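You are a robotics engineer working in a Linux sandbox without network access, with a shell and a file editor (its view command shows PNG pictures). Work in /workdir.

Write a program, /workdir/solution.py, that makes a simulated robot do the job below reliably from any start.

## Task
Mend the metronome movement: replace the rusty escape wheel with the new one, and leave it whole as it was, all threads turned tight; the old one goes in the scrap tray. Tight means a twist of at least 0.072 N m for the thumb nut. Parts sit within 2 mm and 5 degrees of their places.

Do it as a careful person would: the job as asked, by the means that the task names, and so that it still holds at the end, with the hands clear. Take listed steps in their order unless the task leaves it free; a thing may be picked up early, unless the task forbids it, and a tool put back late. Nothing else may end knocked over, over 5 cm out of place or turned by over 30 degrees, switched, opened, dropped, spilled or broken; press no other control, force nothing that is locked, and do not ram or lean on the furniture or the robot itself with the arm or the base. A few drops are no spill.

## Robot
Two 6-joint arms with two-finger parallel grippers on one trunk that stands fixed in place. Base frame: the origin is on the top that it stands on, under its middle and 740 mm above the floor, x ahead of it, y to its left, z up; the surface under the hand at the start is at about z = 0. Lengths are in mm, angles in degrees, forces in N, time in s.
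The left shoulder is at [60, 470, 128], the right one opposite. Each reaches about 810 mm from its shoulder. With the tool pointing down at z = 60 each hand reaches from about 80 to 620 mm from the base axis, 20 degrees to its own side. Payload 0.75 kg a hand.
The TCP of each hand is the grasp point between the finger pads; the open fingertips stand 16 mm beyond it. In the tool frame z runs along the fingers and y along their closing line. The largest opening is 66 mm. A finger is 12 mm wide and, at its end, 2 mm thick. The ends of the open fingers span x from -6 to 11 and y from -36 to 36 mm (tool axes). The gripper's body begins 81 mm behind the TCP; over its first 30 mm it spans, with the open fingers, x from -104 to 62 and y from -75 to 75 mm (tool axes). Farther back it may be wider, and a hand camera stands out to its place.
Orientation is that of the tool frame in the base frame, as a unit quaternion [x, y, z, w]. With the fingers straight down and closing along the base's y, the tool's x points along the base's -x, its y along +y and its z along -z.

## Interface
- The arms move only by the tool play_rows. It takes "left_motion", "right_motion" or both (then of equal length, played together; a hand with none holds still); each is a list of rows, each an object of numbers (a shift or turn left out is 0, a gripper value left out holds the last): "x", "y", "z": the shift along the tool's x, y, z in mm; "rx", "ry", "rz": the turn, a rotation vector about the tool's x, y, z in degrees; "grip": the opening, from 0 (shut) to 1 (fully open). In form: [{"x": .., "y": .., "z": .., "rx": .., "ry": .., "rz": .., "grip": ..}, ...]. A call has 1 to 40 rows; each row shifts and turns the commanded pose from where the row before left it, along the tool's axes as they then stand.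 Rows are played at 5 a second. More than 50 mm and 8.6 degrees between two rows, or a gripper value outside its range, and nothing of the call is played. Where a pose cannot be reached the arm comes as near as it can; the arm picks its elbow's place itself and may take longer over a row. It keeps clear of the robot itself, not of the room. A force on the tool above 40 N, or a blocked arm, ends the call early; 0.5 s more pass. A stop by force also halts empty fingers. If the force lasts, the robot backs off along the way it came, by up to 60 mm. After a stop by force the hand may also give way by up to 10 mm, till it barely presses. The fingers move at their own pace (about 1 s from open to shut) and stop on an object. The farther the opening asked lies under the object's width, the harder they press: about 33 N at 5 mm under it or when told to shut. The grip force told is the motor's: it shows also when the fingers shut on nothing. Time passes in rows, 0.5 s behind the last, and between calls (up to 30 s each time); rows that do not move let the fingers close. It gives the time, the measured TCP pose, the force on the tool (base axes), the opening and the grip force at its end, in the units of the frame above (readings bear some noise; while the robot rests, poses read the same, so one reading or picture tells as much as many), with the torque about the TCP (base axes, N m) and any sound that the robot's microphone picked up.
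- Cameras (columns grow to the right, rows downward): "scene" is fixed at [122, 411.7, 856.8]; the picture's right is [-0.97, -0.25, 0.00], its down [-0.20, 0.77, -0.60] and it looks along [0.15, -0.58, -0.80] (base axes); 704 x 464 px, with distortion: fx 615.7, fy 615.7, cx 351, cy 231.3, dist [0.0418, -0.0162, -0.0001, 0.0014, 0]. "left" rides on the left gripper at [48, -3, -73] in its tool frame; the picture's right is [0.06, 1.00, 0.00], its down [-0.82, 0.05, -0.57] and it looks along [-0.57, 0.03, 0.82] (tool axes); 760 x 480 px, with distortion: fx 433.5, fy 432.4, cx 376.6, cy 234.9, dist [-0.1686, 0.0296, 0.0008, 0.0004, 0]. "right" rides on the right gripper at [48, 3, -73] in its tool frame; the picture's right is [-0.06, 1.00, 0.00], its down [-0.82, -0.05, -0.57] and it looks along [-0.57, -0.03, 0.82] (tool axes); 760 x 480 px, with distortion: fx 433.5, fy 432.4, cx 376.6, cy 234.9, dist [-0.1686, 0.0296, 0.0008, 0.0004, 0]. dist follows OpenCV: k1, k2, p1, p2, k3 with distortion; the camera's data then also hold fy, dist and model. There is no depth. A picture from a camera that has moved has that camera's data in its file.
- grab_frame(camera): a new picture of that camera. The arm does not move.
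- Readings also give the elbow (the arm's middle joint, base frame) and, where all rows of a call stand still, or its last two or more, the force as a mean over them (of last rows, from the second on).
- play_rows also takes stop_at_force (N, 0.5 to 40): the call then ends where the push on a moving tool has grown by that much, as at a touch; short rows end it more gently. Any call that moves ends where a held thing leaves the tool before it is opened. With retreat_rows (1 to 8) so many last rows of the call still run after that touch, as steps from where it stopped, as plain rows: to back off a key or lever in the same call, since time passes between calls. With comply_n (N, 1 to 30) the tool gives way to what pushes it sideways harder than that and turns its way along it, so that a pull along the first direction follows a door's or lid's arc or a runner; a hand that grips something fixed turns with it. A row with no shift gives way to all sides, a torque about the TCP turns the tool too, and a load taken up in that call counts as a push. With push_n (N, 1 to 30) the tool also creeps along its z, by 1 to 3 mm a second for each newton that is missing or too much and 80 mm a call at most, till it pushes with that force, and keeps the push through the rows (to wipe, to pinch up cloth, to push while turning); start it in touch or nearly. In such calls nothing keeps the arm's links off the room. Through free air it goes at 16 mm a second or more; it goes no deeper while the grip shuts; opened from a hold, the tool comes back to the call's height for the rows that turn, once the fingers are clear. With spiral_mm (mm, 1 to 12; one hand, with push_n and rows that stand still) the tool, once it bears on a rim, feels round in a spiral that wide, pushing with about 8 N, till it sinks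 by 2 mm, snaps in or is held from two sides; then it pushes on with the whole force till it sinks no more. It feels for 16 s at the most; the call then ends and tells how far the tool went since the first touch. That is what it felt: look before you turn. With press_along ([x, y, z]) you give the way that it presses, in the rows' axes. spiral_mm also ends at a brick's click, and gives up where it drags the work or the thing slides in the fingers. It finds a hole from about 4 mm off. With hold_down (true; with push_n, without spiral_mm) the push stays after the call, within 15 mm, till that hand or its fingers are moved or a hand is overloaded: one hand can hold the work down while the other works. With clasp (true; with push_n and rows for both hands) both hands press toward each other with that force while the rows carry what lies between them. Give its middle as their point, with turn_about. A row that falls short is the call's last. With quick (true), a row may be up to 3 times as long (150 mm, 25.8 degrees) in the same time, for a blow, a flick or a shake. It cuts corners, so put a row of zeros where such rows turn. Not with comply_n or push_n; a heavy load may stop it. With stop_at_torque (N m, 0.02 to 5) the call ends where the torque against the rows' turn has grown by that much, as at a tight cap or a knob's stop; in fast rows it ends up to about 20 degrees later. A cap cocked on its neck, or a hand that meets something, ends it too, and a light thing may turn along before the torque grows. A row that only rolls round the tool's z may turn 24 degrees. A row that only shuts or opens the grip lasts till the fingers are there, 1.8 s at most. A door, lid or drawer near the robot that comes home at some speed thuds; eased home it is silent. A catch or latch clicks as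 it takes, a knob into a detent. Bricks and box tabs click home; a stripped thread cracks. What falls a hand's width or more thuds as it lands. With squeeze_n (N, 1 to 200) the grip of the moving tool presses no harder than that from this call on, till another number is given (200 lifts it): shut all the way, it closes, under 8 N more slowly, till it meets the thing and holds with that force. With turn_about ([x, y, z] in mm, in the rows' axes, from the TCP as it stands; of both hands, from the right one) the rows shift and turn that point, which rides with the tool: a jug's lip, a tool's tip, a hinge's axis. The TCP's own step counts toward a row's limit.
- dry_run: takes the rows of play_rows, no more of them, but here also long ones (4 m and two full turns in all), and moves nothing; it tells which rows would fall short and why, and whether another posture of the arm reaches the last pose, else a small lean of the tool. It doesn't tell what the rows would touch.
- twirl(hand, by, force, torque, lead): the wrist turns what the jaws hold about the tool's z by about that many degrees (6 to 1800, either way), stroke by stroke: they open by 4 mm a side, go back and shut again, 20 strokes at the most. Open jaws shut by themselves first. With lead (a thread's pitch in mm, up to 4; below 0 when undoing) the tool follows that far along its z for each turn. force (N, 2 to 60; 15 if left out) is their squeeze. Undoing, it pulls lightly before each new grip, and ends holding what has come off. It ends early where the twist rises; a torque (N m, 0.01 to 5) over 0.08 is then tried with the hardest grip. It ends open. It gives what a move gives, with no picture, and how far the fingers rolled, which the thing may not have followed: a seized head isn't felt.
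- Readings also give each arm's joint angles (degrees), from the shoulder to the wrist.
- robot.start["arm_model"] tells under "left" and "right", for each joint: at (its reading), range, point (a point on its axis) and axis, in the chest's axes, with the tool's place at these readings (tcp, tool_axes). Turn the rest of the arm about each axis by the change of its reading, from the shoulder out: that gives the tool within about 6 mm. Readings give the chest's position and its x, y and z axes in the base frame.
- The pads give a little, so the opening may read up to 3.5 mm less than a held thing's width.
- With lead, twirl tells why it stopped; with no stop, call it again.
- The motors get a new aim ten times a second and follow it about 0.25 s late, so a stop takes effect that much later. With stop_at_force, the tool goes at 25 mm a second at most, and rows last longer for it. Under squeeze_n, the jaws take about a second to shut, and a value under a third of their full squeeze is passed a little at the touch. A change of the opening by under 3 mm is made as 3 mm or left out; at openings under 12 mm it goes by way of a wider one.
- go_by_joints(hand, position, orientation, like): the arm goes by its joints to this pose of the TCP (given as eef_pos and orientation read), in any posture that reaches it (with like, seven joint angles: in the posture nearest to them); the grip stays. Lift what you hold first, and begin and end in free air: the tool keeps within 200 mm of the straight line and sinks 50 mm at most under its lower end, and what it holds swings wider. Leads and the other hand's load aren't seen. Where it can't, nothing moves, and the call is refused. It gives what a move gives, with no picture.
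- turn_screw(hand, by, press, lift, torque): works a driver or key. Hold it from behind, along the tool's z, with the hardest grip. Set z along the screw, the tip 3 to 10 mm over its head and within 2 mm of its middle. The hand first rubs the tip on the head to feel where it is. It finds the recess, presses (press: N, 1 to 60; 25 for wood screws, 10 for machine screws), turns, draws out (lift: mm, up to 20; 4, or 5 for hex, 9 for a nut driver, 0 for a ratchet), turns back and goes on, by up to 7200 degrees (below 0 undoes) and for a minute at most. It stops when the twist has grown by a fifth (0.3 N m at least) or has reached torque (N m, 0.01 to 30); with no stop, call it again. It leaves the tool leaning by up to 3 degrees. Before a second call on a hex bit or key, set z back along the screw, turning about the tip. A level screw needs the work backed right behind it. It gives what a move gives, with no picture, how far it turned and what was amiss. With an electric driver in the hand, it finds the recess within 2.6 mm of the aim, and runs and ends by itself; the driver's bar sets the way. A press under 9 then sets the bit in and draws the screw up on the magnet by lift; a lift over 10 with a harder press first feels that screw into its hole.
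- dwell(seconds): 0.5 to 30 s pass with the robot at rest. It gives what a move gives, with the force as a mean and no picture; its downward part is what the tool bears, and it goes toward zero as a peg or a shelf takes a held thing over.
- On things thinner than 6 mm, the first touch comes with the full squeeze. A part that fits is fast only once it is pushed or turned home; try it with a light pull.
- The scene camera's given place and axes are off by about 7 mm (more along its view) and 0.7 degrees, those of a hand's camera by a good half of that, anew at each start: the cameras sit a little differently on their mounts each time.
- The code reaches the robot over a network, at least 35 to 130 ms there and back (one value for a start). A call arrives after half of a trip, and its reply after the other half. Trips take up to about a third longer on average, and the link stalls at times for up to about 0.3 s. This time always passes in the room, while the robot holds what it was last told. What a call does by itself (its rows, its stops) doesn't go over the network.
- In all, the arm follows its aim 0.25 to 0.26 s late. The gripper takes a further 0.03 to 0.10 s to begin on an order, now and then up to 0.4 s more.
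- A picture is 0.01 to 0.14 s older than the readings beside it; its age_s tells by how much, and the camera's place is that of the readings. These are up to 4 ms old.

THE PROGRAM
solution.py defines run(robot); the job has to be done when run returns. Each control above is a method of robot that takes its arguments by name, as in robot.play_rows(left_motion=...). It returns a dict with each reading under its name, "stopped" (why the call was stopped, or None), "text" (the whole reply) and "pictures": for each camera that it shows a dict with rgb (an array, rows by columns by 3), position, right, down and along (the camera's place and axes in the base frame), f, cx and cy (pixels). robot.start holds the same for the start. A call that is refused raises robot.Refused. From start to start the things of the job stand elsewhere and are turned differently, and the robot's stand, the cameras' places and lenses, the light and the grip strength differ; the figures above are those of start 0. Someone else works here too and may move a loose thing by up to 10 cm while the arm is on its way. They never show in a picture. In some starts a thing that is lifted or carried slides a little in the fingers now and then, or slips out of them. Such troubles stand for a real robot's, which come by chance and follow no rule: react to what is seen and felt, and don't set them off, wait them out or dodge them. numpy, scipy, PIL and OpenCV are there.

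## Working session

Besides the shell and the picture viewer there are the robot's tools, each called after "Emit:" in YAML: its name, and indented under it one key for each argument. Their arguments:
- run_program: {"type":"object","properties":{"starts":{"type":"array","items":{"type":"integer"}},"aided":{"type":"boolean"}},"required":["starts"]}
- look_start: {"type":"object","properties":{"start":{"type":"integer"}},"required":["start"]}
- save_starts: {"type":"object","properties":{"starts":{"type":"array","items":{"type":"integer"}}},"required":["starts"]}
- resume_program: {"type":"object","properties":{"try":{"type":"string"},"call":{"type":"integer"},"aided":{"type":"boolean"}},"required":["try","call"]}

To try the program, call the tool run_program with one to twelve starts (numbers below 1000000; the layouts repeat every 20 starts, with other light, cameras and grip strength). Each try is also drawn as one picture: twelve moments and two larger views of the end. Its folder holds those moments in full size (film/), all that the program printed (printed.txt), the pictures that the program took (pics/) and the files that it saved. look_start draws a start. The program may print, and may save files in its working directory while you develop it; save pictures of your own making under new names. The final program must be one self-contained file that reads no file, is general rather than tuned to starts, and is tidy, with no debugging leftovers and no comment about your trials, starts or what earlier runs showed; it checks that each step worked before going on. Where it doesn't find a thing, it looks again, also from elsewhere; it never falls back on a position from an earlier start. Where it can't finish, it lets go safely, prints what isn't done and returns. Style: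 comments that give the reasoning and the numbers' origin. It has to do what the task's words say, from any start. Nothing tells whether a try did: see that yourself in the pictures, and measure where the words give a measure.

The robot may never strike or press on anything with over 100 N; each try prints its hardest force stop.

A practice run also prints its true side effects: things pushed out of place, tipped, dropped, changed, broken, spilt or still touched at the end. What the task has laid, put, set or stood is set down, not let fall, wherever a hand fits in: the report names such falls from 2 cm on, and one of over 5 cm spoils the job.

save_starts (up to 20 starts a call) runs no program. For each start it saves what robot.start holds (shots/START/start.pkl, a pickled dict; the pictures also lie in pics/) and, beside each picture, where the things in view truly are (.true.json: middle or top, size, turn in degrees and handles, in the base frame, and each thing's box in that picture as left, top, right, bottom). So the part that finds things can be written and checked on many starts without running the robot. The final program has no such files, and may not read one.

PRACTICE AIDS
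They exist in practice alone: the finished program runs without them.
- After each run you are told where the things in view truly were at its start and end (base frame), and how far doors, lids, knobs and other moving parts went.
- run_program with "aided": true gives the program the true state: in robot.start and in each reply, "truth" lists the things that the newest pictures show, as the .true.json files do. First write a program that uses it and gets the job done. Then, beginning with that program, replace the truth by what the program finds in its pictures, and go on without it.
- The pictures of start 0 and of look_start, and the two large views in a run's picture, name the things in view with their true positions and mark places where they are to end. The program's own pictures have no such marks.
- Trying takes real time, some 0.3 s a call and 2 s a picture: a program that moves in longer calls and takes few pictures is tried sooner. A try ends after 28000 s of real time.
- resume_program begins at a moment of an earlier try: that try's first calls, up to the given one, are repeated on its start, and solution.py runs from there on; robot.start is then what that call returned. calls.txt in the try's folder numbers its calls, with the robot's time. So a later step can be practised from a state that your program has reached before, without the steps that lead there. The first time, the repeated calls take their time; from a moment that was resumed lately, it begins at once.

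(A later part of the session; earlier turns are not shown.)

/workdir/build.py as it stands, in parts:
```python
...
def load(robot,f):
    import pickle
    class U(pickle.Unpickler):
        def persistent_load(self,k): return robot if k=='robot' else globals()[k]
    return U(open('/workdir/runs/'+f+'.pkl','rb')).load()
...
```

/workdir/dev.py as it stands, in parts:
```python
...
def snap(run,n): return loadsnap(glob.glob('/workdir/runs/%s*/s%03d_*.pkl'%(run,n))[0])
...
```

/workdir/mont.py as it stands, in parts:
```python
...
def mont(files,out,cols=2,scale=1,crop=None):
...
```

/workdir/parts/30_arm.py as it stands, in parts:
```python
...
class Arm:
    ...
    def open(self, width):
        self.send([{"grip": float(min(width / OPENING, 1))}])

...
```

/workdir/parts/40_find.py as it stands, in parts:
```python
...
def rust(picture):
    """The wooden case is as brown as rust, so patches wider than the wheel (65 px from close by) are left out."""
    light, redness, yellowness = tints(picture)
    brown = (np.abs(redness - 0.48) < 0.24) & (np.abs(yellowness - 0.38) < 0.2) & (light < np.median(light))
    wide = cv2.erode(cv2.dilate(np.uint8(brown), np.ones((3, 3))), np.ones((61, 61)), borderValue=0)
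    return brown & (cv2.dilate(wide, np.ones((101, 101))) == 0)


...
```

```bash
cd /workdir && for s in 3 7 18; do echo "=== $s"; grep MODE runs/035_start$s/log.txt; ./dr 035_start$s 1 20 1100; cat runs/035_start$s/printed.txt | head -20; done
```

```text
=== 3
MODE 2
SLIP pl at [-27.2 1.5 77.9];edge;ex pl [258.1 18.2 14.9 ] 0.4 765 [275.6 15.8 39.4] 19.1 -0.2 0.8;False [([236, 22, 31], 22, -90)];ex pl [258.1 18.2 14.9 ] 0.4 1093 [277.7 14.4 54.8] 9.9 -0.8 0.6;False [([236, 22, 31], 22, -90)];ex pl [218. 0. 13.] 0.8 859 [224.1 19.2 23.3] 22.3 -0.7 0.9;True [([236, 22, 31], 22, -90)];spot pl 2 [408. 114. 13.];pick 0.8;pick 0.8;ex pl [408.5 106.2 16.3] 0.8 1106 [408.6 106.2 13.4] 1.1 29.2 0.9;True [([422, 112, 21], 0, -60)];pick 0.8;pick 0.8;OUTCOME held [([423, 111, 21], 0, -60)]
SLIP pl at [18.1 -4.3 79.9];over;ex pl [304.1 10.7 14.9 ] 0.4 463 [285.0 3.7 31.1] 0.0 179.2 0.6;False [([365, 8, 31], 22, -90)];ex pl [304.1 10.7 14.9 ] 0.6 507 [296.4 15.8 31.6] 0.7 179.2 0.7;True [([365, 8, 31], 22, -90)];pick 0.7;pick 0.7;TROUBLE something is in the hand's way;ex pl [296.9 16.5 33.5] 0.7 597 [285.2 15.3 30.4] 0.4 -0.6 0.8;True [([366, 8, 31], 22, -90)];OUTCOME on its pin;TROUBLE pl is not on its pin;ex pl [285.4 15.7 59.9 ] 0.6 488 [285.4 15.4 30.8] 0.8 -0.5 0.9;True [([366, 8, 31], 22, -90)];TROUBLE pl is not on its pin;ex pl [285.7 15.7 59.9 ] 0.5 605 [285.1 3.0 30.4] 0.2 -0.6 0.6;False [([366, 8, 31], 22, -90)];ex pl [360. 2. 13.] 0.8 1064 [348.2 3.0 22.6] 21.2 -0.7 1.0;True [([366, 8, 31], 22, -90)];spot pl 1 [352. 222. 13.];pick 0.8;pick 0.7;ex pl [347.9 223.6 15. ] 0.8 1073 [347.4 223.2 12.9] 0.4 -19.5 1.0;True [([360, 228, 21], 0, -109)];pick 0.9;pick 0.8
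SLIP pl at [2.7 -1.2 74.9];hover;ex pl [288.2 14.6 14.9 ] 0.7 1073 [289.3 14.2 65.3] 32.7 -1.9 0.9;True [([308, 16, 73], 33, -99)];ex pl [290.2 13.6 66.9] 0.7 1074 [289.3 14.2 65.9] 32.8 -1.8 0.9;True [([308, 16, 73], 33, -99)];spot pl 2 [408. 114. 13.];pick 0.7;pick 0.8;ex pl [404.0 109.5 16] 0.8 1106 [404.0 109.1 13.2] 0.8 28.4 0.9;True [([418, 114, 21], 0, -61)];pick 0.8;pick 0.8;OUTCOME held [([418, 114, 21], 0, -61)]
SLIP pl at [5.0 12.9 79.8];over;ex pl [290.3 28.9 14.9 ] 0.7 1010 [290.6 29.6 65.6] 4.9 -0.7 0.9;True [([305, 32, 74], 7, -90)];ex pl [290.6 29.5 67.5] 0.7 1009 [290.7 29.4 66.4] 6.2 -0.5 0.9;True [([305, 32, 74], 7, -90)];pick 0.8;pick 0.8;OUTCOME held [([305, 32, 74], 7, -90)]
SLIP pl at [0.0 -32.3 81.9];over;ex pl [285.1 -16.6 14.9 ] 0.6 505 [285.4 15.6 30.3] 0.4 179.2 1.0;True [([355, -16, 36], 17, -140)];OUTCOME on its pin;TROUBLE pl is not on its pin;ex pl [282.9 15.0 59.9 ] 0.7 659 [285.2 15.1 30.4] 0.0 -0.7 0.9;True [([417, -5, 21], 0, -137)];TROUBLE pl is not on its pin;ex pl [283.3 15.4 59.9 ] 0.7 570 [285.4 15.2 30.6] 0.3 -0.6 0.8;True [([417, -5, 21], 0, -137)];TROUBLE pl is not on its pin;ex pl [283.4 15.3 59.9 ] 0.3 714 [284.1 5.1 34] 0.4 -0.6 0.6;False [([417, -5, 21], 0, -137)];ex pl [400. -12. 13.] 0.7 1093 [402.0 -10.4 12.7] 0.3 -47.6 1.0;True [([417, -5, 21], 0, -137)];pick 0.8;pick 0.8
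SLIP pl at [37.4 1.9 78.5];edge;

Trying again: SLIP edge.
Trying again: SLIP over.
Trying again: something is in the hand's way.
Trying again: the front plate is not on its pin.
Trying again: the front plate is not on its pin.
Trying again: SLIP hover.
Trying again: SLIP over.
Trying again: SLIP over.
Trying again: the front plate is not on its pin.
Trying again: the front plate is not on its pin.
Trying again: the front plate is not on its pin.
gave up SLIP edge
=== 7
MODE 1
ex n 3 [224.6 86.4 23.5] 0.8 166 [224.4 86.9 13.5 ] 0.0 -0.0 1.0;True [([224, 85, 19], 0, -104), ];pick 0.7;pick 0.6
SLIP n 3 at [17.2 36.6 74.7];hover;ex n 3 [317.1 109.2 24. ] 0.7 190 [315.1 105.0 67.5] 90.1 20.5 0.7;True [([310, 101, 67], 90, -69), ];ex n 3 [304.8 101.1 67.5] 0.7 179 [315.1 104.9 66.7] 89.2 -170.6 0.8;True [([310, 101, 67], 90, -69), ];spot n 3 1 [262. 236. 13.];pick 0.7;pick 0.7;ex n 3 [266.4 236.4 24.3] 0.7 166 [269.1 238.3 13.3] 0.0 0.0 0.8;True [([280, 107, 66], 0, -90), ([270, 236, 19], 0, -73), ([282, 30, 66], 0, -90)];pick 0.7;pick 0.6;OUTCOME held [([280, 107, 66], 0, -90), ([270, 236, 19], 0, -67), ([282, 30, 66], 0, -90)]
SLIP n 3 at [-75.6 -18.7 80.2];board;ex n 3 [225.8 53.0 24. ] 0.8 166 [225.0 53.3 13.2] 0.0 0.0 0.9;True [([280, 107, 66], 0, -90), ([225, 51, 19], 0, -31), ([282, 30, 66], 0, -90)];ex n 3 [225.0 53.3 24.2] 0.7 166 [224.5 53.5 13.5] 0.0 0.0 0.9;True [([280, 107, 66], 0, -90), ([225, 51, 19], 0, -31), ([282, 30, 66], 0, -90)];pick 0.6;pick 0.6;OUTCOME held [([280, 107, 66], 0, -90), ([224, 52, 19], 0, -31), ([282, 30, 66], 0, -90)]
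SLIP n 3 at [20.5 53.1 80.4 ];over;ex n 3 [322.3 124. 24. ] 0.8 165 [321.9 123.5 30.2] 0.0 -0.0 1.0;True [([280, 107, 66], 0, -90), ([322, 121, 37], 0, 16), ([282, 30, 66], 0, -90)];ex n 3 [321.9 123.5 41.2] 0.8 164 [321.9 123.6 30.4] 0.0 -0.0 1.0;True [([280, 107, 66], 0, -90), ([322, 121, 37], 0, 16), ([282, 30, 66], 0, -90)];pick 0.7;pick 0.6;OUTCOME held [([280, 107, 66], 0, -90), ([324, 121, 37], 1, 14), ([282, 30, 66], 0, -90)]
SLIP n 3 at [32.1 10.3 80.6];edge;ex n 3 [333.3 80.6 24. ] 0.0 0 [0. 0. 0.] 0.0 0.0 0.0;False [([280, 107, 66], 0, -90), ([424, 127, 20], 90, 73), ([282, 30, 66], 0, -90)];ex n 3 [333.3 80.6 24. ] 0.0 0 [0. 0. 0.] 0.0 0.0 0.0;False [([280, 107, 66], 0, -90), ([424, 127, 20], 90, 73), ([282, 30, 66], 0, -90)];ex n 3 [498. -94. 13.] 0.0 0 [0. 0. 0.] 0.0 0.0 0.0;False [([280, 107, 66], 0, -90), ([424, 127, 20], 90, 73), ([282, 30, 66], 0, -90)];ex n 3 [498. -22. 13.] 0.0 0 [0. 0. 0.] 0.0 0.0 0.0;False [([280, 107, 66], 0, -90), ([424, 127, 20], 90, 73), ([282, 30, 66], 0, -90)];ex n 3 [498. 40. 13.] 0.0 0 [0. 0. 0.] 0.0 0.0 0.0;False [([280, 107, 66], 0, -90), ([424, 127, 20], 90, 73), ([282, 30, 66], 0, -90)];ex n 3 [498. 304. 13.] 0.3 181 [510.3 308.2 7.2] 86.0 -46.8 0.6;False [([280, 107, 66], 0, -90), ([424, 127, 20], 90, 73), ([282, 30, 66], 0, -90)];ex n 3 [428. 128. 13.] 0.4 221 [424.8 129.2 22.7] 175.8 -20.0 0.8;False [([280, 107, 66], 0, -90), ([424, 127, 20], 90, 73), ([282, 30, 66], 0, -90)];ex n 3 [498. 124. 13.] 0.0 0 [0. 0. 0.] 0.0 0.0 0.0;False [([280, 107, 66], 0, -90), 

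Trying again: SLIP hover.
Trying again: SLIP board.
Trying again: SLIP over.
Trying again: SLIP edge.
Trying again: a move fell short.
Trying again: something is in the hand's way.
gave up something is in the hand's way
=== 18
MODE 3
SLIP the rusty wheel at [6.4 -18.8 69.9];hover;ex the rusty wheel [304.6 -51.4 33.8 ] 0.0 0 [0. 0. 0.] 0.0 0.0 0.0;False [([413, -46, 23], 67, 22)];ex the rusty wheel [304.6 -51.4 33.8 ] 0.0 0 [0. 0. 0.] 0.0 0.0 0.0;False [([413, -46, 23], 67, 22)];ex the rusty wheel [430. -282. 13.] 0.4 574 [445.1 -280.7 20.6] 71.2 82.4 0.6;False [([413, -46, 23], 67, 22)];ex the rusty wheel [456. -274. 13.] 0.4 550 [457.4 -287.5 21.7] 69.6 55.8 0.6;False [([413, -46, 23], 67, 22)];ex the rusty wheel [414. -328. 13.] 0.6 642 [443.0 -300.0 20.7] 79.6 -35.3 0.6;True [([413, -46, 23], 67, 22)];pick the rusty wheel 0.3 305 [-0.4 1.9 -4.1 -0.2 0.0 0];TROUBLE the rusty wheel is not where it was;ex the rusty wheel [447.1 -320.1 24.4] 0.5 633 [444.4 -299.3 22.8] 79.5 10.2 0.7;True [([413, -46, 23], 67, 22)];pick the rusty wheel 0.3 303 [-3.4 0.3 -3.0 0.0 -0.8 -0.1];TROUBLE the rusty wheel is not where it was;ex the rusty wheel [448.4 -319.4 26.6 ] 0.5 632 [447.4 -298.6 21.4] 79.8 10.6 0.7;True [([413, -46, 23], 67, 22)];pick the rusty wheel 0.5 304 [-0.5 0.5 -3.2 0.1 -1.3 -0.2];pick the rusty wheel 0.5 304 

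Trying again: stopped in row 7 (right hand): the held thing left the tool; the commanded pose is now the measured one.
Trying again: SLIP hover.
Trying again: the rusty wheel is not where it was.
Trying again: the rusty wheel is not where it was.
gave up stopped in row 3 (right hand): the force on the tool passed its limit at 40 N (the readings are from after the stop); the commanded pose is now the measured one
```

```bash
cd /workdir && for s in 2 13 9 17 14; do echo "=== $s"; grep MODE runs/035_start$s/log.txt; ./dr 035_start$s 1 20 700; done
```

```text
=== 2
MODE 3
SLIP the rusty wheel at [44.0 -13.6 81.3];edge;ex the rusty wheel [346.3 57.8 33.8 ] 0.7 486 [346.1 41.6 16.1] 65.5 47.6 0.8;True [([355, 36, 21], 67, 20)];ex the rusty wheel [363.9 35.2 24.7] 0.6 543 [346.2 41.3 16] 68.0 12.9 0.9;True [([355, 36, 21], 67, 20)];pick the rusty wheel 0.5 300 [-0.3 -1.4 -0.0 -4.4 1.0 2. ];pick the rusty wheel 0.5 306 [-0.2 -0.9 0.1 -1.3 0.3 0.7];OUTCOME held [([355, 35, 21], 66, 17)]
SLIP the rusty wheel at [-4.6 -24.8 79.6];over;ex the rusty wheel [294.0 53.5 31.4 ] 0.7 582 [304.0 57.5 35] 66.9 -52.2 0.8;True [([295, 47, 41], 67, 127)];ex the rusty wheel [292.5 42.2 43.2 ] 0.6 516 [303.8 58.0 35.9] 67.8 -51.1 0.8;True [([295, 47, 41], 67, 127)];pick the rusty wheel 0.6 207 [0.7 -0.1 0.5 1.2 -1.8 -1. ];pick the rusty wheel 0.6 195 [-0.1 -0.0 -0.6 0.1 -0.2 -0.1];OUTCOME held [([294, 48, 41], 67, 127)]
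SLIP the rusty wheel at [7.0 -37.5 83.6 ];over;ex the rusty wheel [307.0 38.1 33] 0.0 0 [0. 0. 0.] 0.0 0.0 0.0;False [([309, 31, 40], 73, 10)];ex the rusty wheel [307.0 38.1 33] 0.4 432 [304.8 46.1 34.9] 74.1 -9.4 0.6;False [([309, 31, 40], 73, 10)];ex the rusty wheel [442. -176. 13.] 0.0 0 [0. 0. 0.] 0.0 0.0 0.0;False [([309, 31, 40], 73, 10)];ex the rusty wheel [294. -148. 13.] 0.0 0 [0. 0. 0.] 0.0 0.0 0.0;False [([309, 31, 40], 73, 10)];ex the rusty wheel [414. -172. 13.] 0.0 0 [0. 0. 0.] 0.0 0.0 0.0;False [([309, 31, 40], 73, 10)];False [([309, 31, 40], 73, 10)];False [([309, 31, 40], 73, 10)];False [([309, 31, 40], 73, 10)];False [([309, 31, 40], 73, 10)];False [([309, 31, 40], 73, 10)]
SLIP the rusty wheel at [16.8 -12.0 84.2];over;ex the rusty wheel [321.8 51.6 31.8] 0.6 567 [320.9 54.4 35.4] 70.0 11.3 0.9;True [([324, 43, 40], 73, 14)];ex the rusty wheel [329.3 36.7 42.5] 0.7 520 [320.5 54.6 34.9] 72.4 3.0 0.9;True [([324, 43, 40], 73, 14)];pick the rusty wheel 0.5 261 [0.1 0.1 0.4 0.4 -0.2 -0.1];pick the rusty wheel 0.5 265 [-0.1 0.0 -0.1 -0.1 0.1 0];OUTCOME held [([323, 43, 40], 73, 14)];ex the scrap tray [386.7 -40.6 33] 0.7 530 [387.1 -40.6 13.1] 0.0 0.8 0.8;True [([385, -43, 23], 0, -179)];ex the scrap tray [387.6 -40.7 32.6] 0.7 743 [387.1 -40.2 13.3] 0.7 1.0 0.9;True [([385, -43, 23], 0, -179)];

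=== 13
MODE 3
SLIP the rusty wheel at [8.0 -20.1 74.9];hover;ex the rusty wheel [308.0 57.9 33.8 ] 0.4 435 [311. 70.2 30.1] 67.0 -27.6 0.8;False [([312, 43, 41], 67, -79)];ex the rusty wheel [308.0 57.9 33.8 ] 0.4 391 [307.8 68.2 28] 62.2 8.4 0.8;False [([312, 43, 41], 67, -79)];ex the rusty wheel [432. -166. 13.] 0.0 0 [0. 0. 0.] 0.0 0.0 0.0;False [([312, 43, 41], 67, -79)];ex the rusty wheel [300. -144. 13.] 0.0 0 [0. 0. 0.] 0.0 0.0 0.0;False [([312, 43, 41], 67, -79)];False [([312, 43, 41], 67, -79)];False [([312, 43, 41], 67, -79)];False [([312, 43, 41], 67, -79)];False [([312, 43, 41], 67, -79)];False [([312, 43, 41], 67, -79)];False [([312, 43, 41], 67, -79)];ex the rusty wheel [368. -164. 13.] 0.0 
SLIP the rusty wheel at [-27.3 -12.1 83.5];edge;ex the rusty wheel [272.7 62.8 33.8] 0.5 537 [242.8 61.5 36.4] 171.4 163.5 0.8;True [([245, 55, 25], 180, -22)];ex the rusty wheel [245.8 61.0 15.9 ] 0.6 600 [243.2 61.1 36.6 ] 174.2 159.1 0.7;True [([245, 55, 25], 180, -22)];pick the rusty wheel 0.5 265 [-0.1 0.0 0.0 0.0 0.0 0.7 ];pick the rusty wheel 0.4 262 [-0.3 -0.0 -0.0 -0.0 0.1 0.7];OUTCOME held [([245, 54, 25], 180, -22)]
SLIP the rusty wheel at [18.2 1.4 100.9];over;ex the rusty wheel [311.3 94.1 2.7] 0.0 0 [0. 0. 0.] 0.0 0.0 0.0;False [([357, 87, 21], 67, -111)];ex the rusty wheel [311.3 94.1 2.7] 0.0 0 [0. 0. 0.] 0.0 0.0 0.0;False [([357, 87, 21], 67, -111)];ex the rusty wheel [368. 90. 13.] 0.5 630 [363.3 114.0 3.3 ] 70.5 -11.3 0.6;False [([357, 87, 21], 67, -111)];ex the rusty wheel [298. -144. 13.] 0.0 0 [0. 0. 0.] 0.0 0.0 0.0;False [([357, 87, 21], 67, -111)];False [([357, 87, 21], 67, -111)];False [([357, 87, 21], 67, -111)];False [([357, 87, 21], 67, -111)];False [([357, 87, 21], 67, -111)];ex the rusty wheel [302. -170. 13.] 0.0 0 [0. 0. 0.] 0.0 0.0 0.0;False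 [([357, 87, 21], 67, -111)];ex the rusty
SLIP the rusty wheel at [-4.9 -11.4 82.7];over;ex the rusty wheel [295.2 64.3 33.8 ] 0.0 0 [0. 0. 0.] 0.0 0.0 0.0;False [([299, -8, 25], 180, -101)];ex the rusty wheel [295.2 64.3 33.8 ] 0.0 0 [0. 0. 0.] 0.0 0.0 0.0;False [([299, -8, 25], 180, -101)];ex the rusty wheel [426. -162. 13.] 0.0 0 [0. 0. 0.] 0.0 0.0 0.0;False [([299, -8, 25], 180, -101)];ex the rusty wheel [298. -144. 13.] 0.0 0 [0. 0. 0.] 0.0 0.0 0.0;False [([299, -8, 25], 180, -101)];ex the rusty wheel [304. -8. 13.] 0.7 604 [300.0 -0.7 36.8 ] 179.7 -99.8 0.9;True [([299, -8, 25], 180, -101)];pick the rusty wheel 0.6 278 [-0.1 -0.3 -0.0 -0.0 0. 0.2];pick the rusty wheel 0.6 293 [0.1 0.1 -0.1 0.0 0.0 0];OUTCOME held [([299, -8, 2

=== 9
MODE 3
SLIP the rusty wheel at [5.7 -18.4 72.7];hover;ex the rusty wheel [300.8 96.2 33.8 ] 0.0 0 [0. 0. 0.] 0.0 0.0 0.0;False [([394, 121, 21], 67, -87)];ex the rusty wheel [300.8 96.2 33.8 ] 0.0 0 [0. 0. 0.] 0.0 0.0 0.0;False [([394, 121, 21], 67, -87)];ex the rusty wheel [390. 110. 13.] 0.6 610 [399.8 114.8 15.9] 67.4 -179.5 0.9;True [([394, 121, 21], 67, -87)];pick the rusty wheel 0.6 297 [-0.1 -1.1 -0.2 -0.1 -0.0 0.1 ];pick the rusty wheel 0.6 284 [-0.0 -0.0 -0.0 0.1 -0.0 -0];OUTCOME held [([394, 120, 21], 67, -87)];TROUBLE a place is out of reach;OUTCOME held [([394, 120, 21], 67, -87)];TROUBLE a place is out of reach;OUTCOME held [([394, 120, 21], 67, -87)]
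SLIP the rusty wheel at [14.8 -15.6 83.6];over;ex the rusty wheel [310.0 95.6 33.5] 0.4 352 [320.1 96.5 20] 67.4 66.7 0.6;False [([355, 101, 25], 180, 110)];ex the rusty wheel [310.0 95.6 33.5] 0.4 262 [341.8 89.2 35.8] 160.2 -91.3 0.8;False [([355, 101, 25], 180, 110)];ex the rusty wheel [422. -132. 13.] 0.0 0 [0. 0. 0.] 0.0 0.0 0.0;False [([355, 101, 25], 180, 110)];ex the rusty wheel [358. 90. 13.] 0.6 536 [349.3 97.5 37.2 ] 173.6 18.2 0.9;True [([355, 101, 25], 180, 110)];pick the rusty wheel 0.4 262 [0.7 0.7 0.0 -0.0 0.3 -2.8];pick the rusty wheel 0.4 260 [-1.1 0.4 0.2 -0.1 0.6 -5.8];OUTCOME held [([355, 101, 26], 180, 110)]
SLIP the rusty wheel at [32.7 16.0 97.4];edge;ex the rusty wheel [320.7 148.3 5.2 ] 0.7 553 [331.7 129.9 55] 179.7 -123.5 0.9;True [([337, 135, 43], 180, -123)];ex the rusty wheel [331.8 129.9 34.2] 0.7 580 [331.8 130.1 55.3] 179.4 -123.8 0.9;True [([337, 135, 43], 180, -123)];pick the rusty wheel 0.6 274 [-0.4 -1.0 -0.1 0.0 -0.1 0];pick the rusty wheel 0.6 280 [0. 0.0 -0.1 0.0 -0.0 -0];OUTCOME held [([337, 135, 43], 180, -123)];ex the scrap tray [355.8 -17.0 33.1] 0.7 473 [356.5 -17.8 13.5] 0.6 10.8 0.8;True [([364, -12, 23], 0, 12)];ex the scrap tray [358.4 -17.6 32.8] 0.7 734 [356.2 -17.7 13.6] 0.6 10.7 0.9;True [([364, -12, 23], 0, 12)];

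=== 17
MODE 0
ex n 1 [219.5 -60.3 24.8] 0.7 166 [220.2 -60.8 12.6] 0.1 -0.0 0.9;True [([223, -59, 19], 0, -54)];pick 0.8;pick 0.8
SLIP n 1 at [-12.6 -48.1 81.2 ];over;ex n 1 [283.9 -80.1 24. ] 0.5 156 [304.1 -81.9 40.2] 85.5 95.8 0.6;False [([300, -168, 20], 90, -109)];ex n 1 [283.9 -80.1 24. ] 0.3 146 [314.2 -84.4 50.9] 86.0 142.5 0.6;False [([300, -168, 20], 90, -109)];ex n 1 [298. 110. 13.] 0.0 0 [0. 0. 0.] 0.0 0.0 0.0;False [([300, -168, 20], 90, -109)];ex n 1 [292. 180. 13.] 0.3 184 [260.6 178.1 15.5] 66.7 101.0 0.6;False [([300, -168, 20], 90, -109)];ex n 1 [424. -292. 13.] 0.4 184 [450.7 -316.6 7.4] 81.7 98.9 0.7;False [([300, -168, 20], 90, -109)];ex n 1 [236. 104. 13.] 0.0 0 [0. 0. 0.] 0.0 0.0 0.0;False [([300, -168, 20], 90, -109)];ex n 1 [294. -170. 13.] 0.5 222 [296.2 -175.1 28.2] 176.3 -39.8 1.0;False [([3
SLIP n 1 at [40.6 -11.4 77.3];edge;ex n 1 [337.5 -43.1 24. ] 0.7 147 [337.5 -44.7 31.8] 0.0 -0.0 0.9;True [([341, -42, 37], 0, -81)];ex n 1 [337.5 -44.7 42.8] 0.6 147 [337.7 -44.7 31.3] 0.0 -0.0 0.9;True [([341, -42, 37], 0, -81)];pick 0.7;pick 0.7;OUTCOME held [([340, -41, 37], 1, -81)]
SLIP n 1 at [40.9 -3.5 80.6];edge;ex n 1 [337.5 -35.8 24. ] 0.0 0 [0. 0. 0.] 0.0 0.0 0.0;False [([396, -35, 20], 90, -94)];ex n 1 [337.5 -35.8 24. ] 0.0 0 [0. 0. 0.] 0.0 0.0 0.0;False [([396, -35, 20], 90, -94)];ex n 1 [398. -36. 13.] 0.7 190 [387.7 -37.6 19.4] 89.9 -15.6 1.0;True [([396, -35, 20], 90, -94)];spot n 1 4 [258. -200. 13.];pick 0.6;pick 0.6;ex n 1 [260.4 -201.7 26.3] 0.7 195 [254.3 -207.1 15.8] 50.9 21.8 1.0;True [([262, -203, 20], 50, -53)];spot n 1 4 [214. -190. 13.];pick 0.8;pick 0.7;ex n 1 [213.0 -196.4 23.4] 0.7 166 [214.7 -197.2 12.7] 0.1 0.0 0.9;True [([218, -195, 19], 0, -7)];pick 0.8;pick 0.7;OUTCOME held [([218, -195, 19], 0, -7)]
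SLIP n 1 at [-22.7 -35.6 73.7];hover;ex n 1 [274.7 -67.9 24. ] 0.4 183 [231.0 -34.6 35.9] 82.7 -2.6 0.8;False [([235, -23, 20], 90, -174)];ex n 1 [274.7 -67.9 24. ] 0.4 181 [234.5 -29.6 36.1] 94.7 121.3 0.7;False [([235, -23, 20], 90, -174)];ex n 1 [234. -20. 13.] 0.7 182 [232.9 -30.4 19.8] 86.9 98.5 1.0;True [([235, -23, 20], 90, -174)];spot n 1 4 [262. -200. 13.];pick 0.5;pick 0.6;TROUBLE something is in the hand's way;spot n 1 4 [260. -200. 13.];ex n 1 [261.8 -201.8 24.2] 0.7 166 [257.6 -205.5 12.3] 5.8 20.9 0.9;True [([262, -203, 19], 0, 134)];pick 0.6;pick 0.5;OUTCOME held [([262, -203, 19], 0, 133)]
SLIP n 1 at [-43.0 -40.9 78.9];over;ex n 1 [254.2 -72.4 24. ] 0.7 206 [232.3 -74.0 23.6] 178.8 100.0 1.0;True [([235, -72, 19], 180, 25)];ex n 1 [232.1 -74.1 12.6] 0.7 222 [232.3 -73.6 24.4] 178.2 -119.9 1.0;True [([235, -72, 19], 180, 25)];spot n 1 4 [260. -200. 13.];pick 0.6;pick 0.6;TROUBLE stopped in row 7 (right hand): the force on the tool passed its limit at 45 N (the readings are from after the stop); the commanded pose is now the measured one;spot n 1 4 [260. -200. 13.];ex n 1 [271.0 -199.0 18.3] 0.7 184 [258.3 -205.6 19.4] 87.4 19.4 1.0;True [([267, -201, 20], 90, -71)];spot n 1 4 [214. -190. 13.];pick 0.5;pick 0.6;ex n 1 [220.1 -192.7 25.7] 0.6 166 [219.2 -196.4 13.5] 0.0 0.0 0.9;
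SLIP n 1 at [-62.8 80.0 81.2];board;ex n 1 [234.8 47.5 24. ] 0.6 166 [235.3 47.8 13.1] 0.1 0.0 0.9;True [([237, 49, 19], 0, -78)];ex n 1 [235.3 47.8 24.1] 0.7 167 [235.4 47.9 13.1] 0.2 -0.0 0.9;True [([237, 49, 19], 0, -78)];pick 0.8;pick 0.7;OUTCOME held [([238, 49, 19], 0, -77)];rest n 1 [0.0 -0.1 3.8];

=== 14
MODE 0
ex n 3 [218.7 86.1 24] 0.8 166 [218.1 85.9 12.8] 0.0 0.0 1.0;True [([224, 85, 19], 0, -102), ];pick 0.7;pick 0.7
SLIP n 3 at [41.3 -10.0 81.7];edge;ex n 3 [335.7 59.9 24. ] 0.7 144 [334.9 60.3 31] 0.0 0.0 1.0;True [([341, 59, 37], 0, -75), ];ex n 3 [334.9 60.3 42] 0.8 145 [335.1 60.3 31.4] 0.0 0.0 1.0;True [([341, 59, 37], 0, -75), ];pick 0.6;pick 0.5;OUTCOME held [([341, 59, 37], 0, -75), ]
SLIP n 3 at [19.8 33.4 80.6];over;ex n 3 [314.9 103.7 24. ] 0.8 187 [313.5 96.0 67.3] 88.5 -101.1 0.8;True [([318, 90, 67], 90, 170), ];ex n 3 [311.1 85.3 67.6] 0.7 189 [313.5 95.8 67.7] 91.5 67.2 0.7;True [([318, 90, 67], 90, 170), ];spot n 3 1 [260. 232. 13.];pick 0.7;pick 0.7;ex n 3 [256.9 227.6 24.4] 0.7 166 [255.8 226.6 12.9] 4.1 -78.6 0.9;True [([262, 225, 19], 0, -101), ];pick 0.5;pick 0.6;OUTCOME held [([263, 225, 19], 0, -101), ]
SLIP n 3 at [28.2 -16.7 80.4];edge;ex n 3 [322.6 52.4 24. ] 0.0 0 [0. 0. 0.] 0.0 0.0 0.0;False [([393, 49, 19], 180, -46), ];ex n 3 [322.6 52.4 24. ] 0.3 222 [367.7 52.8 52.5] 166.9 79.9 0.6;False [([393, 49, 19], 180, -46), ];ex n 3 [390. 46. 13.] 0.6 222 [387.3 49.3 24.4] 178.4 139.9 1.0;True [([393, 49, 19], 180, -46), ];spot n 3 1 [260. 232. 13.];pick 0.6;pick 0.6;TROUBLE something is in the hand's way;ex n 3 [388.3 49.5 13.4] 0.6 223 [387.5 49.2 24] 179.1 140.0 1.0;True [([393, 49, 19], 180, -46), ];spot n 3 1 [260. 232. 13.];pick 0.8;pick 0.7;ex n 3 [250.8 236.5 20.4] 0.6 180 [264.0 234.7 19.6] 96.9 -19.8 0.9;True [([264, 236,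 20], 90, 69), ];spot n 3 1 [210. 232. 13.];pick 0.5;pick 0.
SLIP n 3 at [23.2 40.2 76.2];hover;ex n 3 [318.0 109.8 24. ] 0.0 0 [0. 0. 0.] 0.0 0.0 0.0;False [([371, 167, 20], 90, -169), ];ex n 3 [318.0 109.8 24. ] 0.4 138 [314.5 118.8 37.7] 88.7 -93.7 0.6;False [([371, 167, 20], 90, -169), ];ex n 3 [370. 164. 13.] 0.7 192 [364.2 173.0 18.9] 88.8 -79.9 1.0;True [([371, 167, 20], 90, -169), ];spot n 3 1 [260. 232. 13.];pick 0.6;pick 0.6;ex n 3 [254.8 224.4 23.1] 0.7 165 [255.4 230.9 13] 0.0 0.0 1.0;True [([261, 230, 19], 0, -123), ];pick 0.7;pick 0.6;OUTCOME held [([262, 230, 19], 0, -122), ]
SLIP n 3 at [13.0 109.4 81.2];board;ex n 3 [308.5 180.1 24. ] 0.7 166 [307.6 180.0 12.6] 0.1 35.4 0.9;True [([314, 179, 19], 0, -73), ];ex n 3 [307.6 180. 23.6] 0.7 166 [307.6 180.0 13.1] 0.2 35.4 0.8;True [([314, 179, 19], 0, -73), ];pick 0.5;pick 0.6;OUTCOME held [([313, 178, 19], 0, -75), ]
SLIP n 3 at [14.5 46.5 81.6];over;ex n 3 [310.2 116.2 24. ] 0.0 0 [0. 0. 0.] 0.0 0.0 0.0;False [([328, 157, 19], 0, -115), ];ex n 3 [310.2 116.2 24. ] 0.0 0 [0. 0. 0.] 0.0 0.0 0.0;False [([328, 157, 19], 0, -115), ];ex n 3 [326. 156. 13.] 0.7 165 [321.6 158.4 12.5] 0.0 0.0 0.9;True [([328, 157, 19], 0, -115), ];pick 0.6;pick 0.6;OUTCOME held [([327, 157, 19], 0, -114), ];rest n 3 [-0.0 0.0 3.6];
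```

```bash
cd /workdir && cat dev.py mont.py; ls runs/035_start18 | head -30; sed -n '/^SLIP/,$p' runs/035_start18/log.txt | grep -E "^(snap|examined|SLIP|TROUBLE|STEP)" | cut -c1-150 | head -50
```

```text
import glob,pickle,sys,time
for f in sorted(glob.glob('/workdir/parts/[0-8]*.py')): exec(compile(open(f).read(),f,'exec'))
from mont import mont
np.set_printoptions(precision=2,suppress=True,linewidth=200)
def log(*a): pass
def overlay(pic,items,box=None,s=2):
    box=box or (0,0,pic.width,pic.height); x0,y0,x1,y1=[int(v) for v in box]; x0=max(x0,0);y0=max(y0,0)
    im=cv2.resize(pic.rgb[y0:y1,x0:x1,::-1],None,fx=s,fy=s,interpolation=cv2.INTER_CUBIC)
    for shape,T in items:
        pts,px,n=pic.visible(shape,T)
        if len(pts)==0: continue
        g,st=pic.nearest_edges(px,n,2)
        for (u,v),a,b in zip(px,g,st):
            cv2.circle(im,(int(((u-x0+.5)*s-.5)*16),int(((v-y0+.5)*s-.5)*16)),14,(0,255,0) if b>0 and abs(a)<1 else (255,0,255),-1,cv2.LINE_AA,4)
    return im
def around(pic,point,r,s,items=()):
    c=pic.project(np.array([point],float))[0]; c=np.clip(c,r,(pic.width-r,pic.height-r)); return overlay(pic,items,(c[0]-r,c[1]-r,c[0]+r,c[1]+r),s)
def loadsnap(f):
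    d=pickle.load(open(f,'rb')); rgb=cv2.imdecode(d['png'],1)
    p=Picture(dict(rgb=rgb,f=d['focal'][0],fy=d['focal'][1],cx=d['centre'][0],cy=d['centre'][1],dist=d['dist']),d['eye'],[(finger_solids(d['w']),d['tool'])])
    p.d=d; p.tool=d['tool']; p.place=d['place']; p.file=f; return p
def snaps(run,pat='*'): return [loadsnap(f) for f in sorted(glob.glob(f'/workdir/runs/{run if run[-1]!="/" else run[:-1]}{"*" if run[-1]!="/" else ""}/s[0-9]*_{pat}.pkl'))]
def snap(run,n): return loadsnap(glob.glob('/workdir/runs/%s*/s%03d_*.pkl'%(run,n))[0])
def crop(p,box,s): return overlay(p,[],box,s)
import sys,cv2,numpy as np
def mont(files,out,cols=2,scale=1,crop=None):
    ims=[]
    for f in files:
        i=cv2.imread(f) if isinstance(f,str) else f
        if crop: i=i[crop[1]:crop[3],crop[0]:crop[2]]
        i=cv2.resize(i,None,fx=scale,fy=scale,interpolation=cv2.INTER_CUBIC if scale>1 else cv2.INTER_AREA)
        if isinstance(f,str): cv2.putText(i,f.split('/')[-1],(5,18),0,.6,(0,255,255),1)
        ims.append(i)
    h=max(i.shape[0] for i in ims);w=max(i.shape[1] for i in ims)
    ims=[cv2.copyMakeBorder(i,0,h-i.shape[0],0,w-i.shape[1],0) for i in ims]
    while len(ims)%cols: ims.append(ims[0]*0)
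    cv2.imwrite(out,np.vstack([np.hstack(ims[r:r+cols]) for r in range(0,len(ims),cols)]))
if __name__=='__main__':
    a=sys.argv; crop=[int(x) for x in a[4].split(',')] if a[4]!='-' else None
    mont(a[5:],a[1],int(a[2]),float(a[3]),crop)
calls.txt
ck_dropping_4_1.pkl
ck_dropping_4_2.pkl
ck_dropping_4_3.pkl
ck_dropping_4_4.pkl
ck_prepare_1.pkl
ck_set_aside_0_1.pkl
ck_set_aside_1_1.pkl
ck_set_aside_2_1.pkl
ck_set_aside_2_2.pkl
ck_set_aside_3_1.pkl
film
film.png
log.txt
pics
printed.txt
s001_tour.pkl
s002_m.pkl
s003_m.pkl
s004_m.pkl
s005_m.pkl
s006_m.pkl
s007_tour.pkl
s008_m.pkl
s009_m.pkl
s010_m.pkl
s011_m.pkl
s012_m.pkl
s013_tour.pkl
s014_examine.pkl
SLIP the rusty wheel at [  6.42 -18.87  69.94]
TROUBLE SLIP hover
STEP dropping the rusty wheel 2 t 913.4
snap 115 examine
snap 116 examine
examined the rusty wheel [304.62 -51.47  33.8 ] 0.0 0 [0. 0. 0.] 0.0 0.0 0.0
snap 117 m
snap 118 examine
snap 119 examine
examined the rusty wheel [304.62 -51.47  33.8 ] 0.0 0 [0. 0. 0.] 0.0 0.0 0.0
snap 120 tour
snap 121 examine
snap 122 examine
examined the rusty wheel [ 430. -282.   13.] 0.415 574 [ 445.19 -280.73   20.63] 71.29 82.445 0.6440972
snap 123 tour
snap 124 examine
snap 125 examine
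examined the rusty wheel [ 456. -274.   13.] 0.479 550 [ 457.45 -287.55   21.79] 69.698 55.841 0.64181817
snap 126 tour
snap 127 examine
snap 128 examine
examined the rusty wheel [ 414. -328.   13.] 0.62 642 [ 443.08 -300.06   20.72] 79.687 -35.344 0.635514
snap 129 pick
TROUBLE the rusty wheel is not where it was
STEP dropping the rusty wheel 3 t 1032.9
snap 130 m
snap 131 examine
snap 132 examine
examined the rusty wheel [ 447.19 -320.1    24.45] 0.567 633 [ 444.49 -299.33   22.84] 79.583 10.273 0.71924293
snap 133 pick
TROUBLE the rusty wheel is not where it was
STEP dropping the rusty wheel 4 t 1077.5
snap 134 m
snap 135 examine
snap 136 examine
examined the rusty wheel [ 448.41 -319.41   26.6 ] 0.551 632 [ 447.42 -298.69   21.43] 79.803 10.659 0.71608835
snap 137 pick
snap 138 pick
TROUBLE stopped in row 3 (right hand): the force on the tool passed its limit at 40 N (the readings are from after the stop); the commanded pose is no
```

```bash
cd /workdir && sed -n '/^SLIP thumb nut 3 at \[32/,$p' runs/035_start7/log.txt | grep -vE "^(TRUTH|CHECK|sight|hold|snap)" | awk '/^examined/{n++} n>=7' | cut -c1-260 | grep -vE "^play.* $" | head -60
```

```text
examined thumb nut 3 [428. 128.  13.] 0.492 221 [424.8  129.28  22.74] 175.871 -20.021 0.8733032
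examined thumb nut 3 [498. 124.  13.] 0.0 0 [0. 0. 0.] 0.0 0.0 0.0
examined thumb nut 3 [ 292. -144.   13.] 0.0 0 [0. 0. 0.] 0.0 0.0 0.0
examined thumb nut 3 [ 288. -238.   13.] 0.0 0 [0. 0. 0.] 0.0 0.0 0.0
examined thumb nut 3 [214. -54.  13.] 0.0 0 [0. 0. 0.] 0.0 0.0 0.3888889
examined thumb nut 3 [498. 226.  13.] 0.0 0 [0. 0. 0.] 0.0 0.0 0.0
examined thumb nut 3 [302. 208.  13.] 0.0 0 [0. 0. 0.] 0.0 0.0 0.0
examined thumb nut 3 [498.  72.  13.] 0.0 0 [0. 0. 0.] 0.0 0.0 0.0
examined thumb nut 3 [366. 212.  13.] 0.0 0 [0. 0. 0.] 0.0 0.0 0.0
examined thumb nut 3 [278. -64.  13.] 0.0 0 [0. 0. 0.] 0.0 0.0 0.0
examined thumb nut 3 [ 188. -244.   13.] 0.0 0 [0. 0. 0.] 0.0 0.0 0.0
examined thumb nut 3 [296. 294.  13.] 0.0 0 [0. 0. 0.] 0.0 0.0 0.0
examined thumb nut 3 [258. 310.  13.] 0.0 0 [0. 0. 0.] 0.0 0.0 0.0
examined thumb nut 3 [184. 378.  13.] 0.0 0 [0. 0. 0.] 0.0 0.0 0.0
examined thumb nut 3 [242. 212.  13.] 0.0 0 [0. 0. 0.] 0.0 0.0 0.0
examined thumb nut 3 [498. 166.  13.] 0.0 0 [0. 0. 0.] 0.0 0.0 0.0
examined thumb nut 3 [498.  14.  13.] 0.0 0 [0. 0. 0.] 0.0 0.0 0.0
examined thumb nut 3 [182. 284.  13.] 0.0 0 [0. 0. 0.] 0.0 0.0 0.0
examined thumb nut 3 [182. 320.  13.] 0.0 0 [0. 0. 0.] 0.0 0.0 0.0
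examined thumb nut 3 [156. 422.  13.] 0.0 0 [0. 0. 0.] 0.0 0.0 0.0
play left 12 t 1042.0 pos [110.45 421.69 141.4 ] el 148.021 w 65.5 ["left hand out of reach, approached as far as the arm can: row 9 (row 9: the arm would meet the robot's body; short by 15.0 mm and 0.0 degrees)"]
TROUBLE a move fell short
STEP dropping thumb nut 3 3 t 1042.0
examined thumb nut 3 [333.38  80.62  24.  ] 0.0 0 [0. 0. 0.] 0.0 0.0 0.0
examined thumb nut 3 [428. 124.  13.] 0.664 190 [418.1  132.18  19.38] 88.701 -19.688 1.0
spot thumb nut 3 1 [266. 232.  13.]
roomiest thumb nut 3 40 (np.float64(4.365787416271842), 10)
pick thumb nut 3 0.737 66 [-0.02 -0.15  0.59  1.36  0.02 -0.03]
pick thumb nut 3 0.679 77 [-0.03  0.04 -0.2   0.05 -0.   -0.  ]
TROUBLE something is in the hand's way
STEP dropping thumb nut 3 4 t 1106.1
examined thumb nut 3 [429.01 128.89  19.68] 0.59 191 [417.49 130.64  19.77] 90.775 167.886 0.9631579
spot thumb nut 3 1 [266. 234.  13.]
roomiest thumb nut 3 40 (np.float64(-2.449548830840346), 10)
pick thumb nut 3 0.798 84 [-0.06  0.76  0.54  1.52  0.    0.02]
pick thumb nut 3 0.737 81 [-0.04 -0.1   0.16  0.02  0.02  0.  ]
TROUBLE something is in the hand's way
```

```bash
cd /workdir && cat > v.py <<'E'
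from dev import *
ims=[]
for n in (116,120,123,126):
    p=snap('035_start18',n); im=p.rgb[...,::-1].copy(); m=rust(p); im2=im.copy(); im2[m]=(255,0,255)
    ims+= [im,im2]
mont(ims,'v.png',2,0.8)
E
python v.py; ls runs/035_start7/film
```

```text
00_0s.png
01_46s.png
02_99s.png
03_143s.png
04_214s.png
05_299s.png
06_371s.png
07_515s.png
08_712s.png
09_882s.png
10_1039s.png
11_1156s.png
```

View /workdir/v.png

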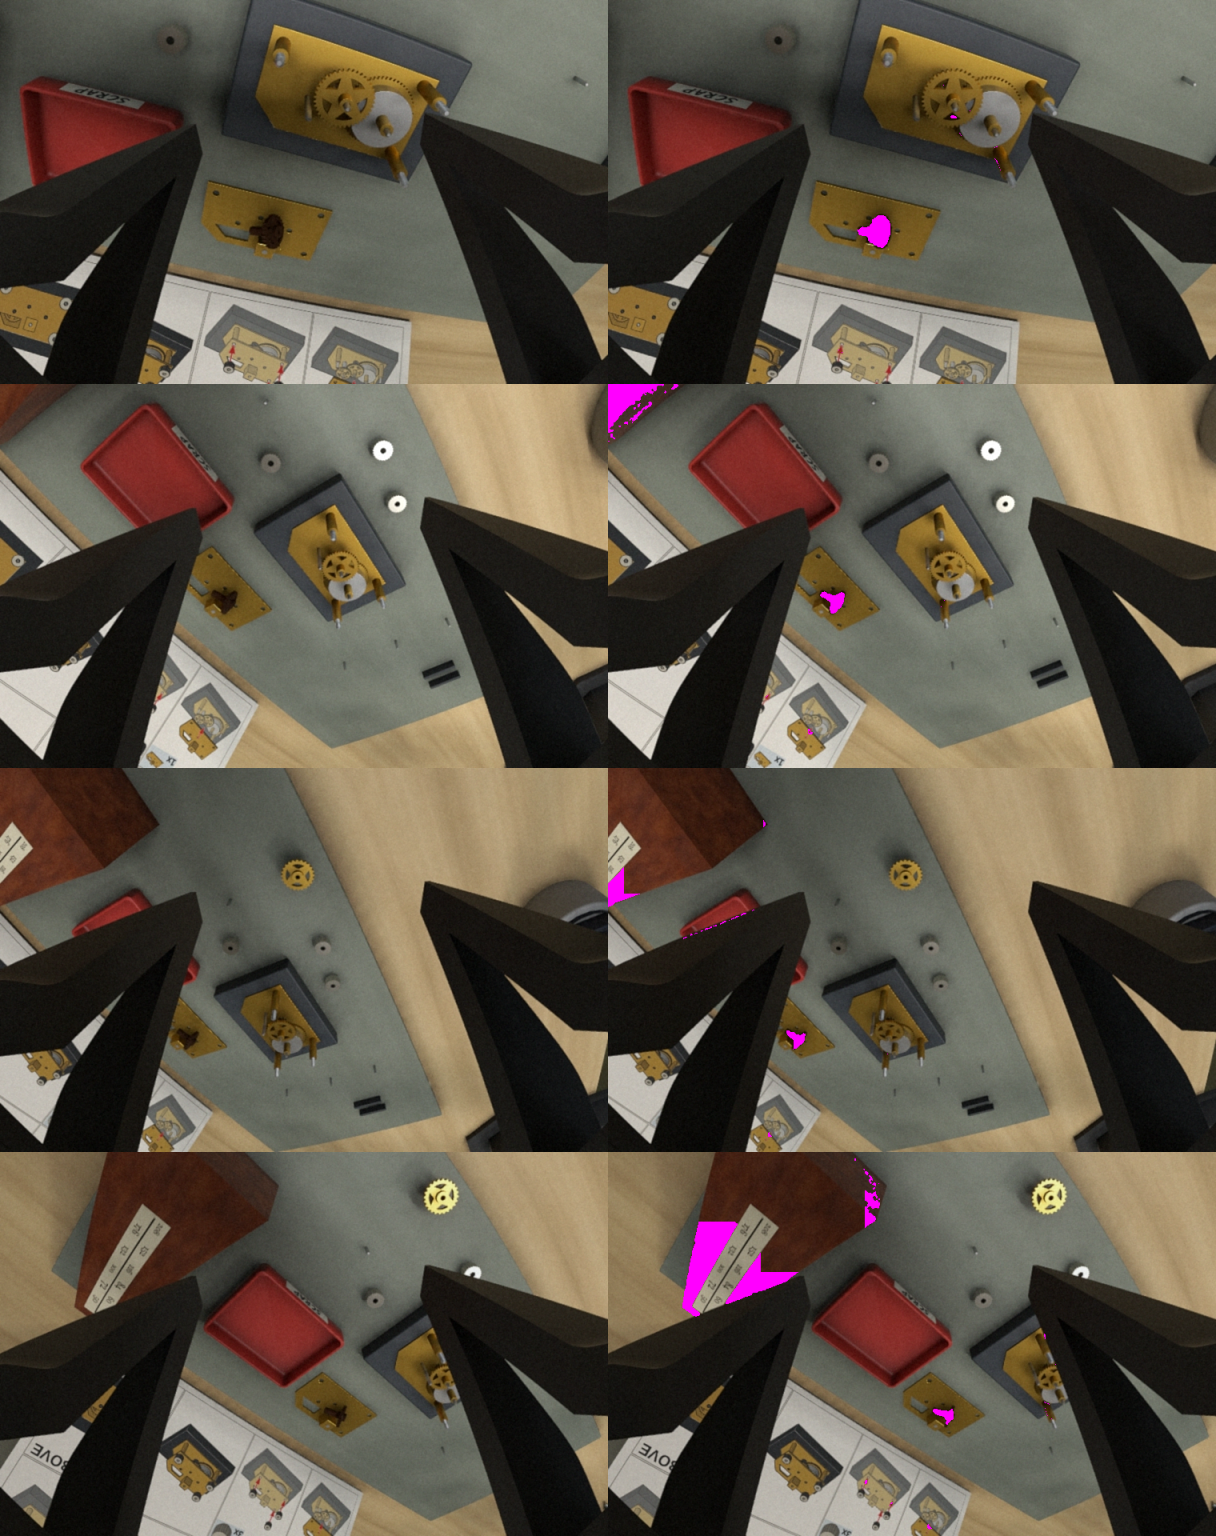

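```bash
cd /workdir && python - <<'E'
import json,glob
for s in (0,7):
    f=glob.glob(f'shots/{s}/pics/*scene*.true.json')[0]
    d=json.load(open(f)); d=d if isinstance(d,list) else d.get('things',d)
    for t in d:
        if any(k in t['name'] for k in ('leaflet','case','board','tray')): print({k:v for k,v in t.items() if k!='box'})
E
cat runs/034*/log.txt | grep ^play | sed -E 's/.* el ([0-9.]+) .*/\1/' | sort -n | tail -3; cat runs/034*/log.txt | grep ^play | sed -E 's/.*pos (\[[^]]*\]) el ([0-9.]+) .*/\2 \1/' | sort -n | tail -5; cat ed.py; cat t7.py | head -40
```

```text
{'name': 'scrap tray', 'top': [380.0, -165.0, 17.0], 'size': [94.0, 74.0], 'yaw': -90.0}
{'name': 'metronome case', 'centre': [387.0, -292.0, 58.0], 'size': [195.0, 90.0, 90.0], 'yaw': 0.0, 'tilt': 0, 'foot_top_z': [13.0, 103.0]}
{'name': 'scrap tray', 'centre': [380.0, -165.0, 23.0], 'size': [100.0, 80.0, 20.0], 'yaw': -90.0, 'tilt': 0, 'foot_top_z': [13.0, 33.0]}
{'name': 'metronome workboard', 'centre': [335.0, -30.0, 13.0], 'size': [640.0, 300.0, 25.0], 'yaw': -90.0, 'tilt': 0, 'foot_top_z': [0.0, 25.0]}
{'name': 'metronome leaflet', 'centre': [613.0, -16.0, 133.0], 'size': [420.0, 193.0, 265.0], 'yaw': -89.0, 'tilt': 0, 'foot_top_z': [0.0, 265.0]}
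{'name': 'scrap tray', 'top': [380.0, -65.0, 17.0], 'size': [94.0, 74.0], 'yaw': -90.0}
{'name': 'scrap tray', 'centre': [380.0, -65.0, 23.0], 'size': [100.0, 80.0, 20.0], 'yaw': -90.0, 'tilt': 0, 'foot_top_z': [13.0, 33.0]}
{'name': 'metronome case', 'centre': [387.0, -192.0, 58.0], 'size': [195.0, 90.0, 90.0], 'yaw': 0.0, 'tilt': 0, 'foot_top_z': [13.0, 103.0]}
{'name': 'metronome workboard', 'centre': [335.0, 70.0, 13.0], 'size': [640.0, 300.0, 25.0], 'yaw': -90.0, 'tilt': 0, 'foot_top_z': [0.0, 25.0]}
{'name': 'metronome leaflet', 'centre': [605.0, 94.0, 133.0], 'size': [420.0, 193.0, 265.0], 'yaw': -90.0, 'tilt': 0, 'foot_top_z': [0.0, 265.0]}
121.447
127.51
128.11
121.412 [218.08 180.33  33.26]
121.428 [217.43 179.98  33.16]
121.447 [218.27 180.6   33.16]
127.51 [140.54 320.98 202.91]
128.11 [ 140.58 -321.12  200.39]
def sub(f,*pairs):
    f='/workdir/parts/'+f+'.py'; s=open(f).read()
    for a,b in zip(pairs[::2],pairs[1::2]):
        assert s.count(a)==1,(s.count(a),a[:70]); s=s.replace(a,b)
    open(f,'w').write(s)
def block(f,start,end,new):
    """replace from start up to (not including) end"""
    f='/workdir/parts/'+f+'.py'; s=open(f).read()
    assert s.count(start)==1,(s.count(start),start); i=s.index(start); j=len(s) if end is None else s.index(end,i+1)
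    open(f,'w').write(s[:i]+new+s[j:])
# replays the nut examinations of aided runs against the truth
from dev import *
import re
from multiprocessing import Pool
class R: pass
r=R(); r.start=pickle.load(open('shots/4/start.pkl','rb')); j=Job(r)
def one(a):
    run,ns,pt,truth=a
    ps=[loadsnap(glob.glob(f'runs/{run}/s{n:03d}_*')[0]) for n in ns]
    t=j.nuts[0]; t.pose=None; j.around=carry(ps[0].place,FRAME.pivot); j.arm.calibration.x[Calibration.PLACE]=*ps[0].place[:2,3],heading(ps[0].place[:3,0])
    j.movement.pose=j.arm.place
    for p in ps: p.blockers+=[(FRAME.joined(PLATE,shift(z=58)),p.place)]
    f=j.identify(t,ps,pt)
    near=min([norm((pt-c)[:2]) for c,*_ in truth]+[999])
    if not f.shown: return f'{run} {ns[0]} none near {near:.0f}' if near<35 else None
    c=carry(f.T,(0,0,6)); d,tl=min([(norm(c-x),a) for x,a,_ in truth]+[(999,0)])
    return f"{run} {ns[0]} {'TRUE ' if d<11 else 'false'} near {near:.0f} share {f.share:.2f}/{f.shown} col {t.coloured(ps,f.T):.2f} at {c.round().astype(int)} tilt {tilt(f.T):.0f}/{tl}"
jobs=[]
for run in sys.argv[1:]:
    ns=[]; L=open(f'runs/{run}/log.txt').read().split('\n'); k=0
    for i,l in enumerate(L):
        m=re.match(r'snap (\d+) examine',l)
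        if m: ns.append(int(m[1]))
        if l.startswith('examined'):
            if 'nut' in l and L[i+1].startswith('TRUTH'):
                pt=np.array(re.findall(r'\[(.*?)\]',l)[0].split(),float); truth=eval(L[i+1].split(' ',2)[2])
                share=float(l.split('] ')[1].split()[0])
                if share>0.45 or min([norm((pt-c)[:2]) for c,*_ in truth]+[999])<35: jobs.append((run,ns,pt,truth))
            ns=[]
print(len(jobs))
with Pool(2) as P:
    for s in P.imap(one,jobs):
        if s: print(re.sub(' +',' ',s),flush=True)
```

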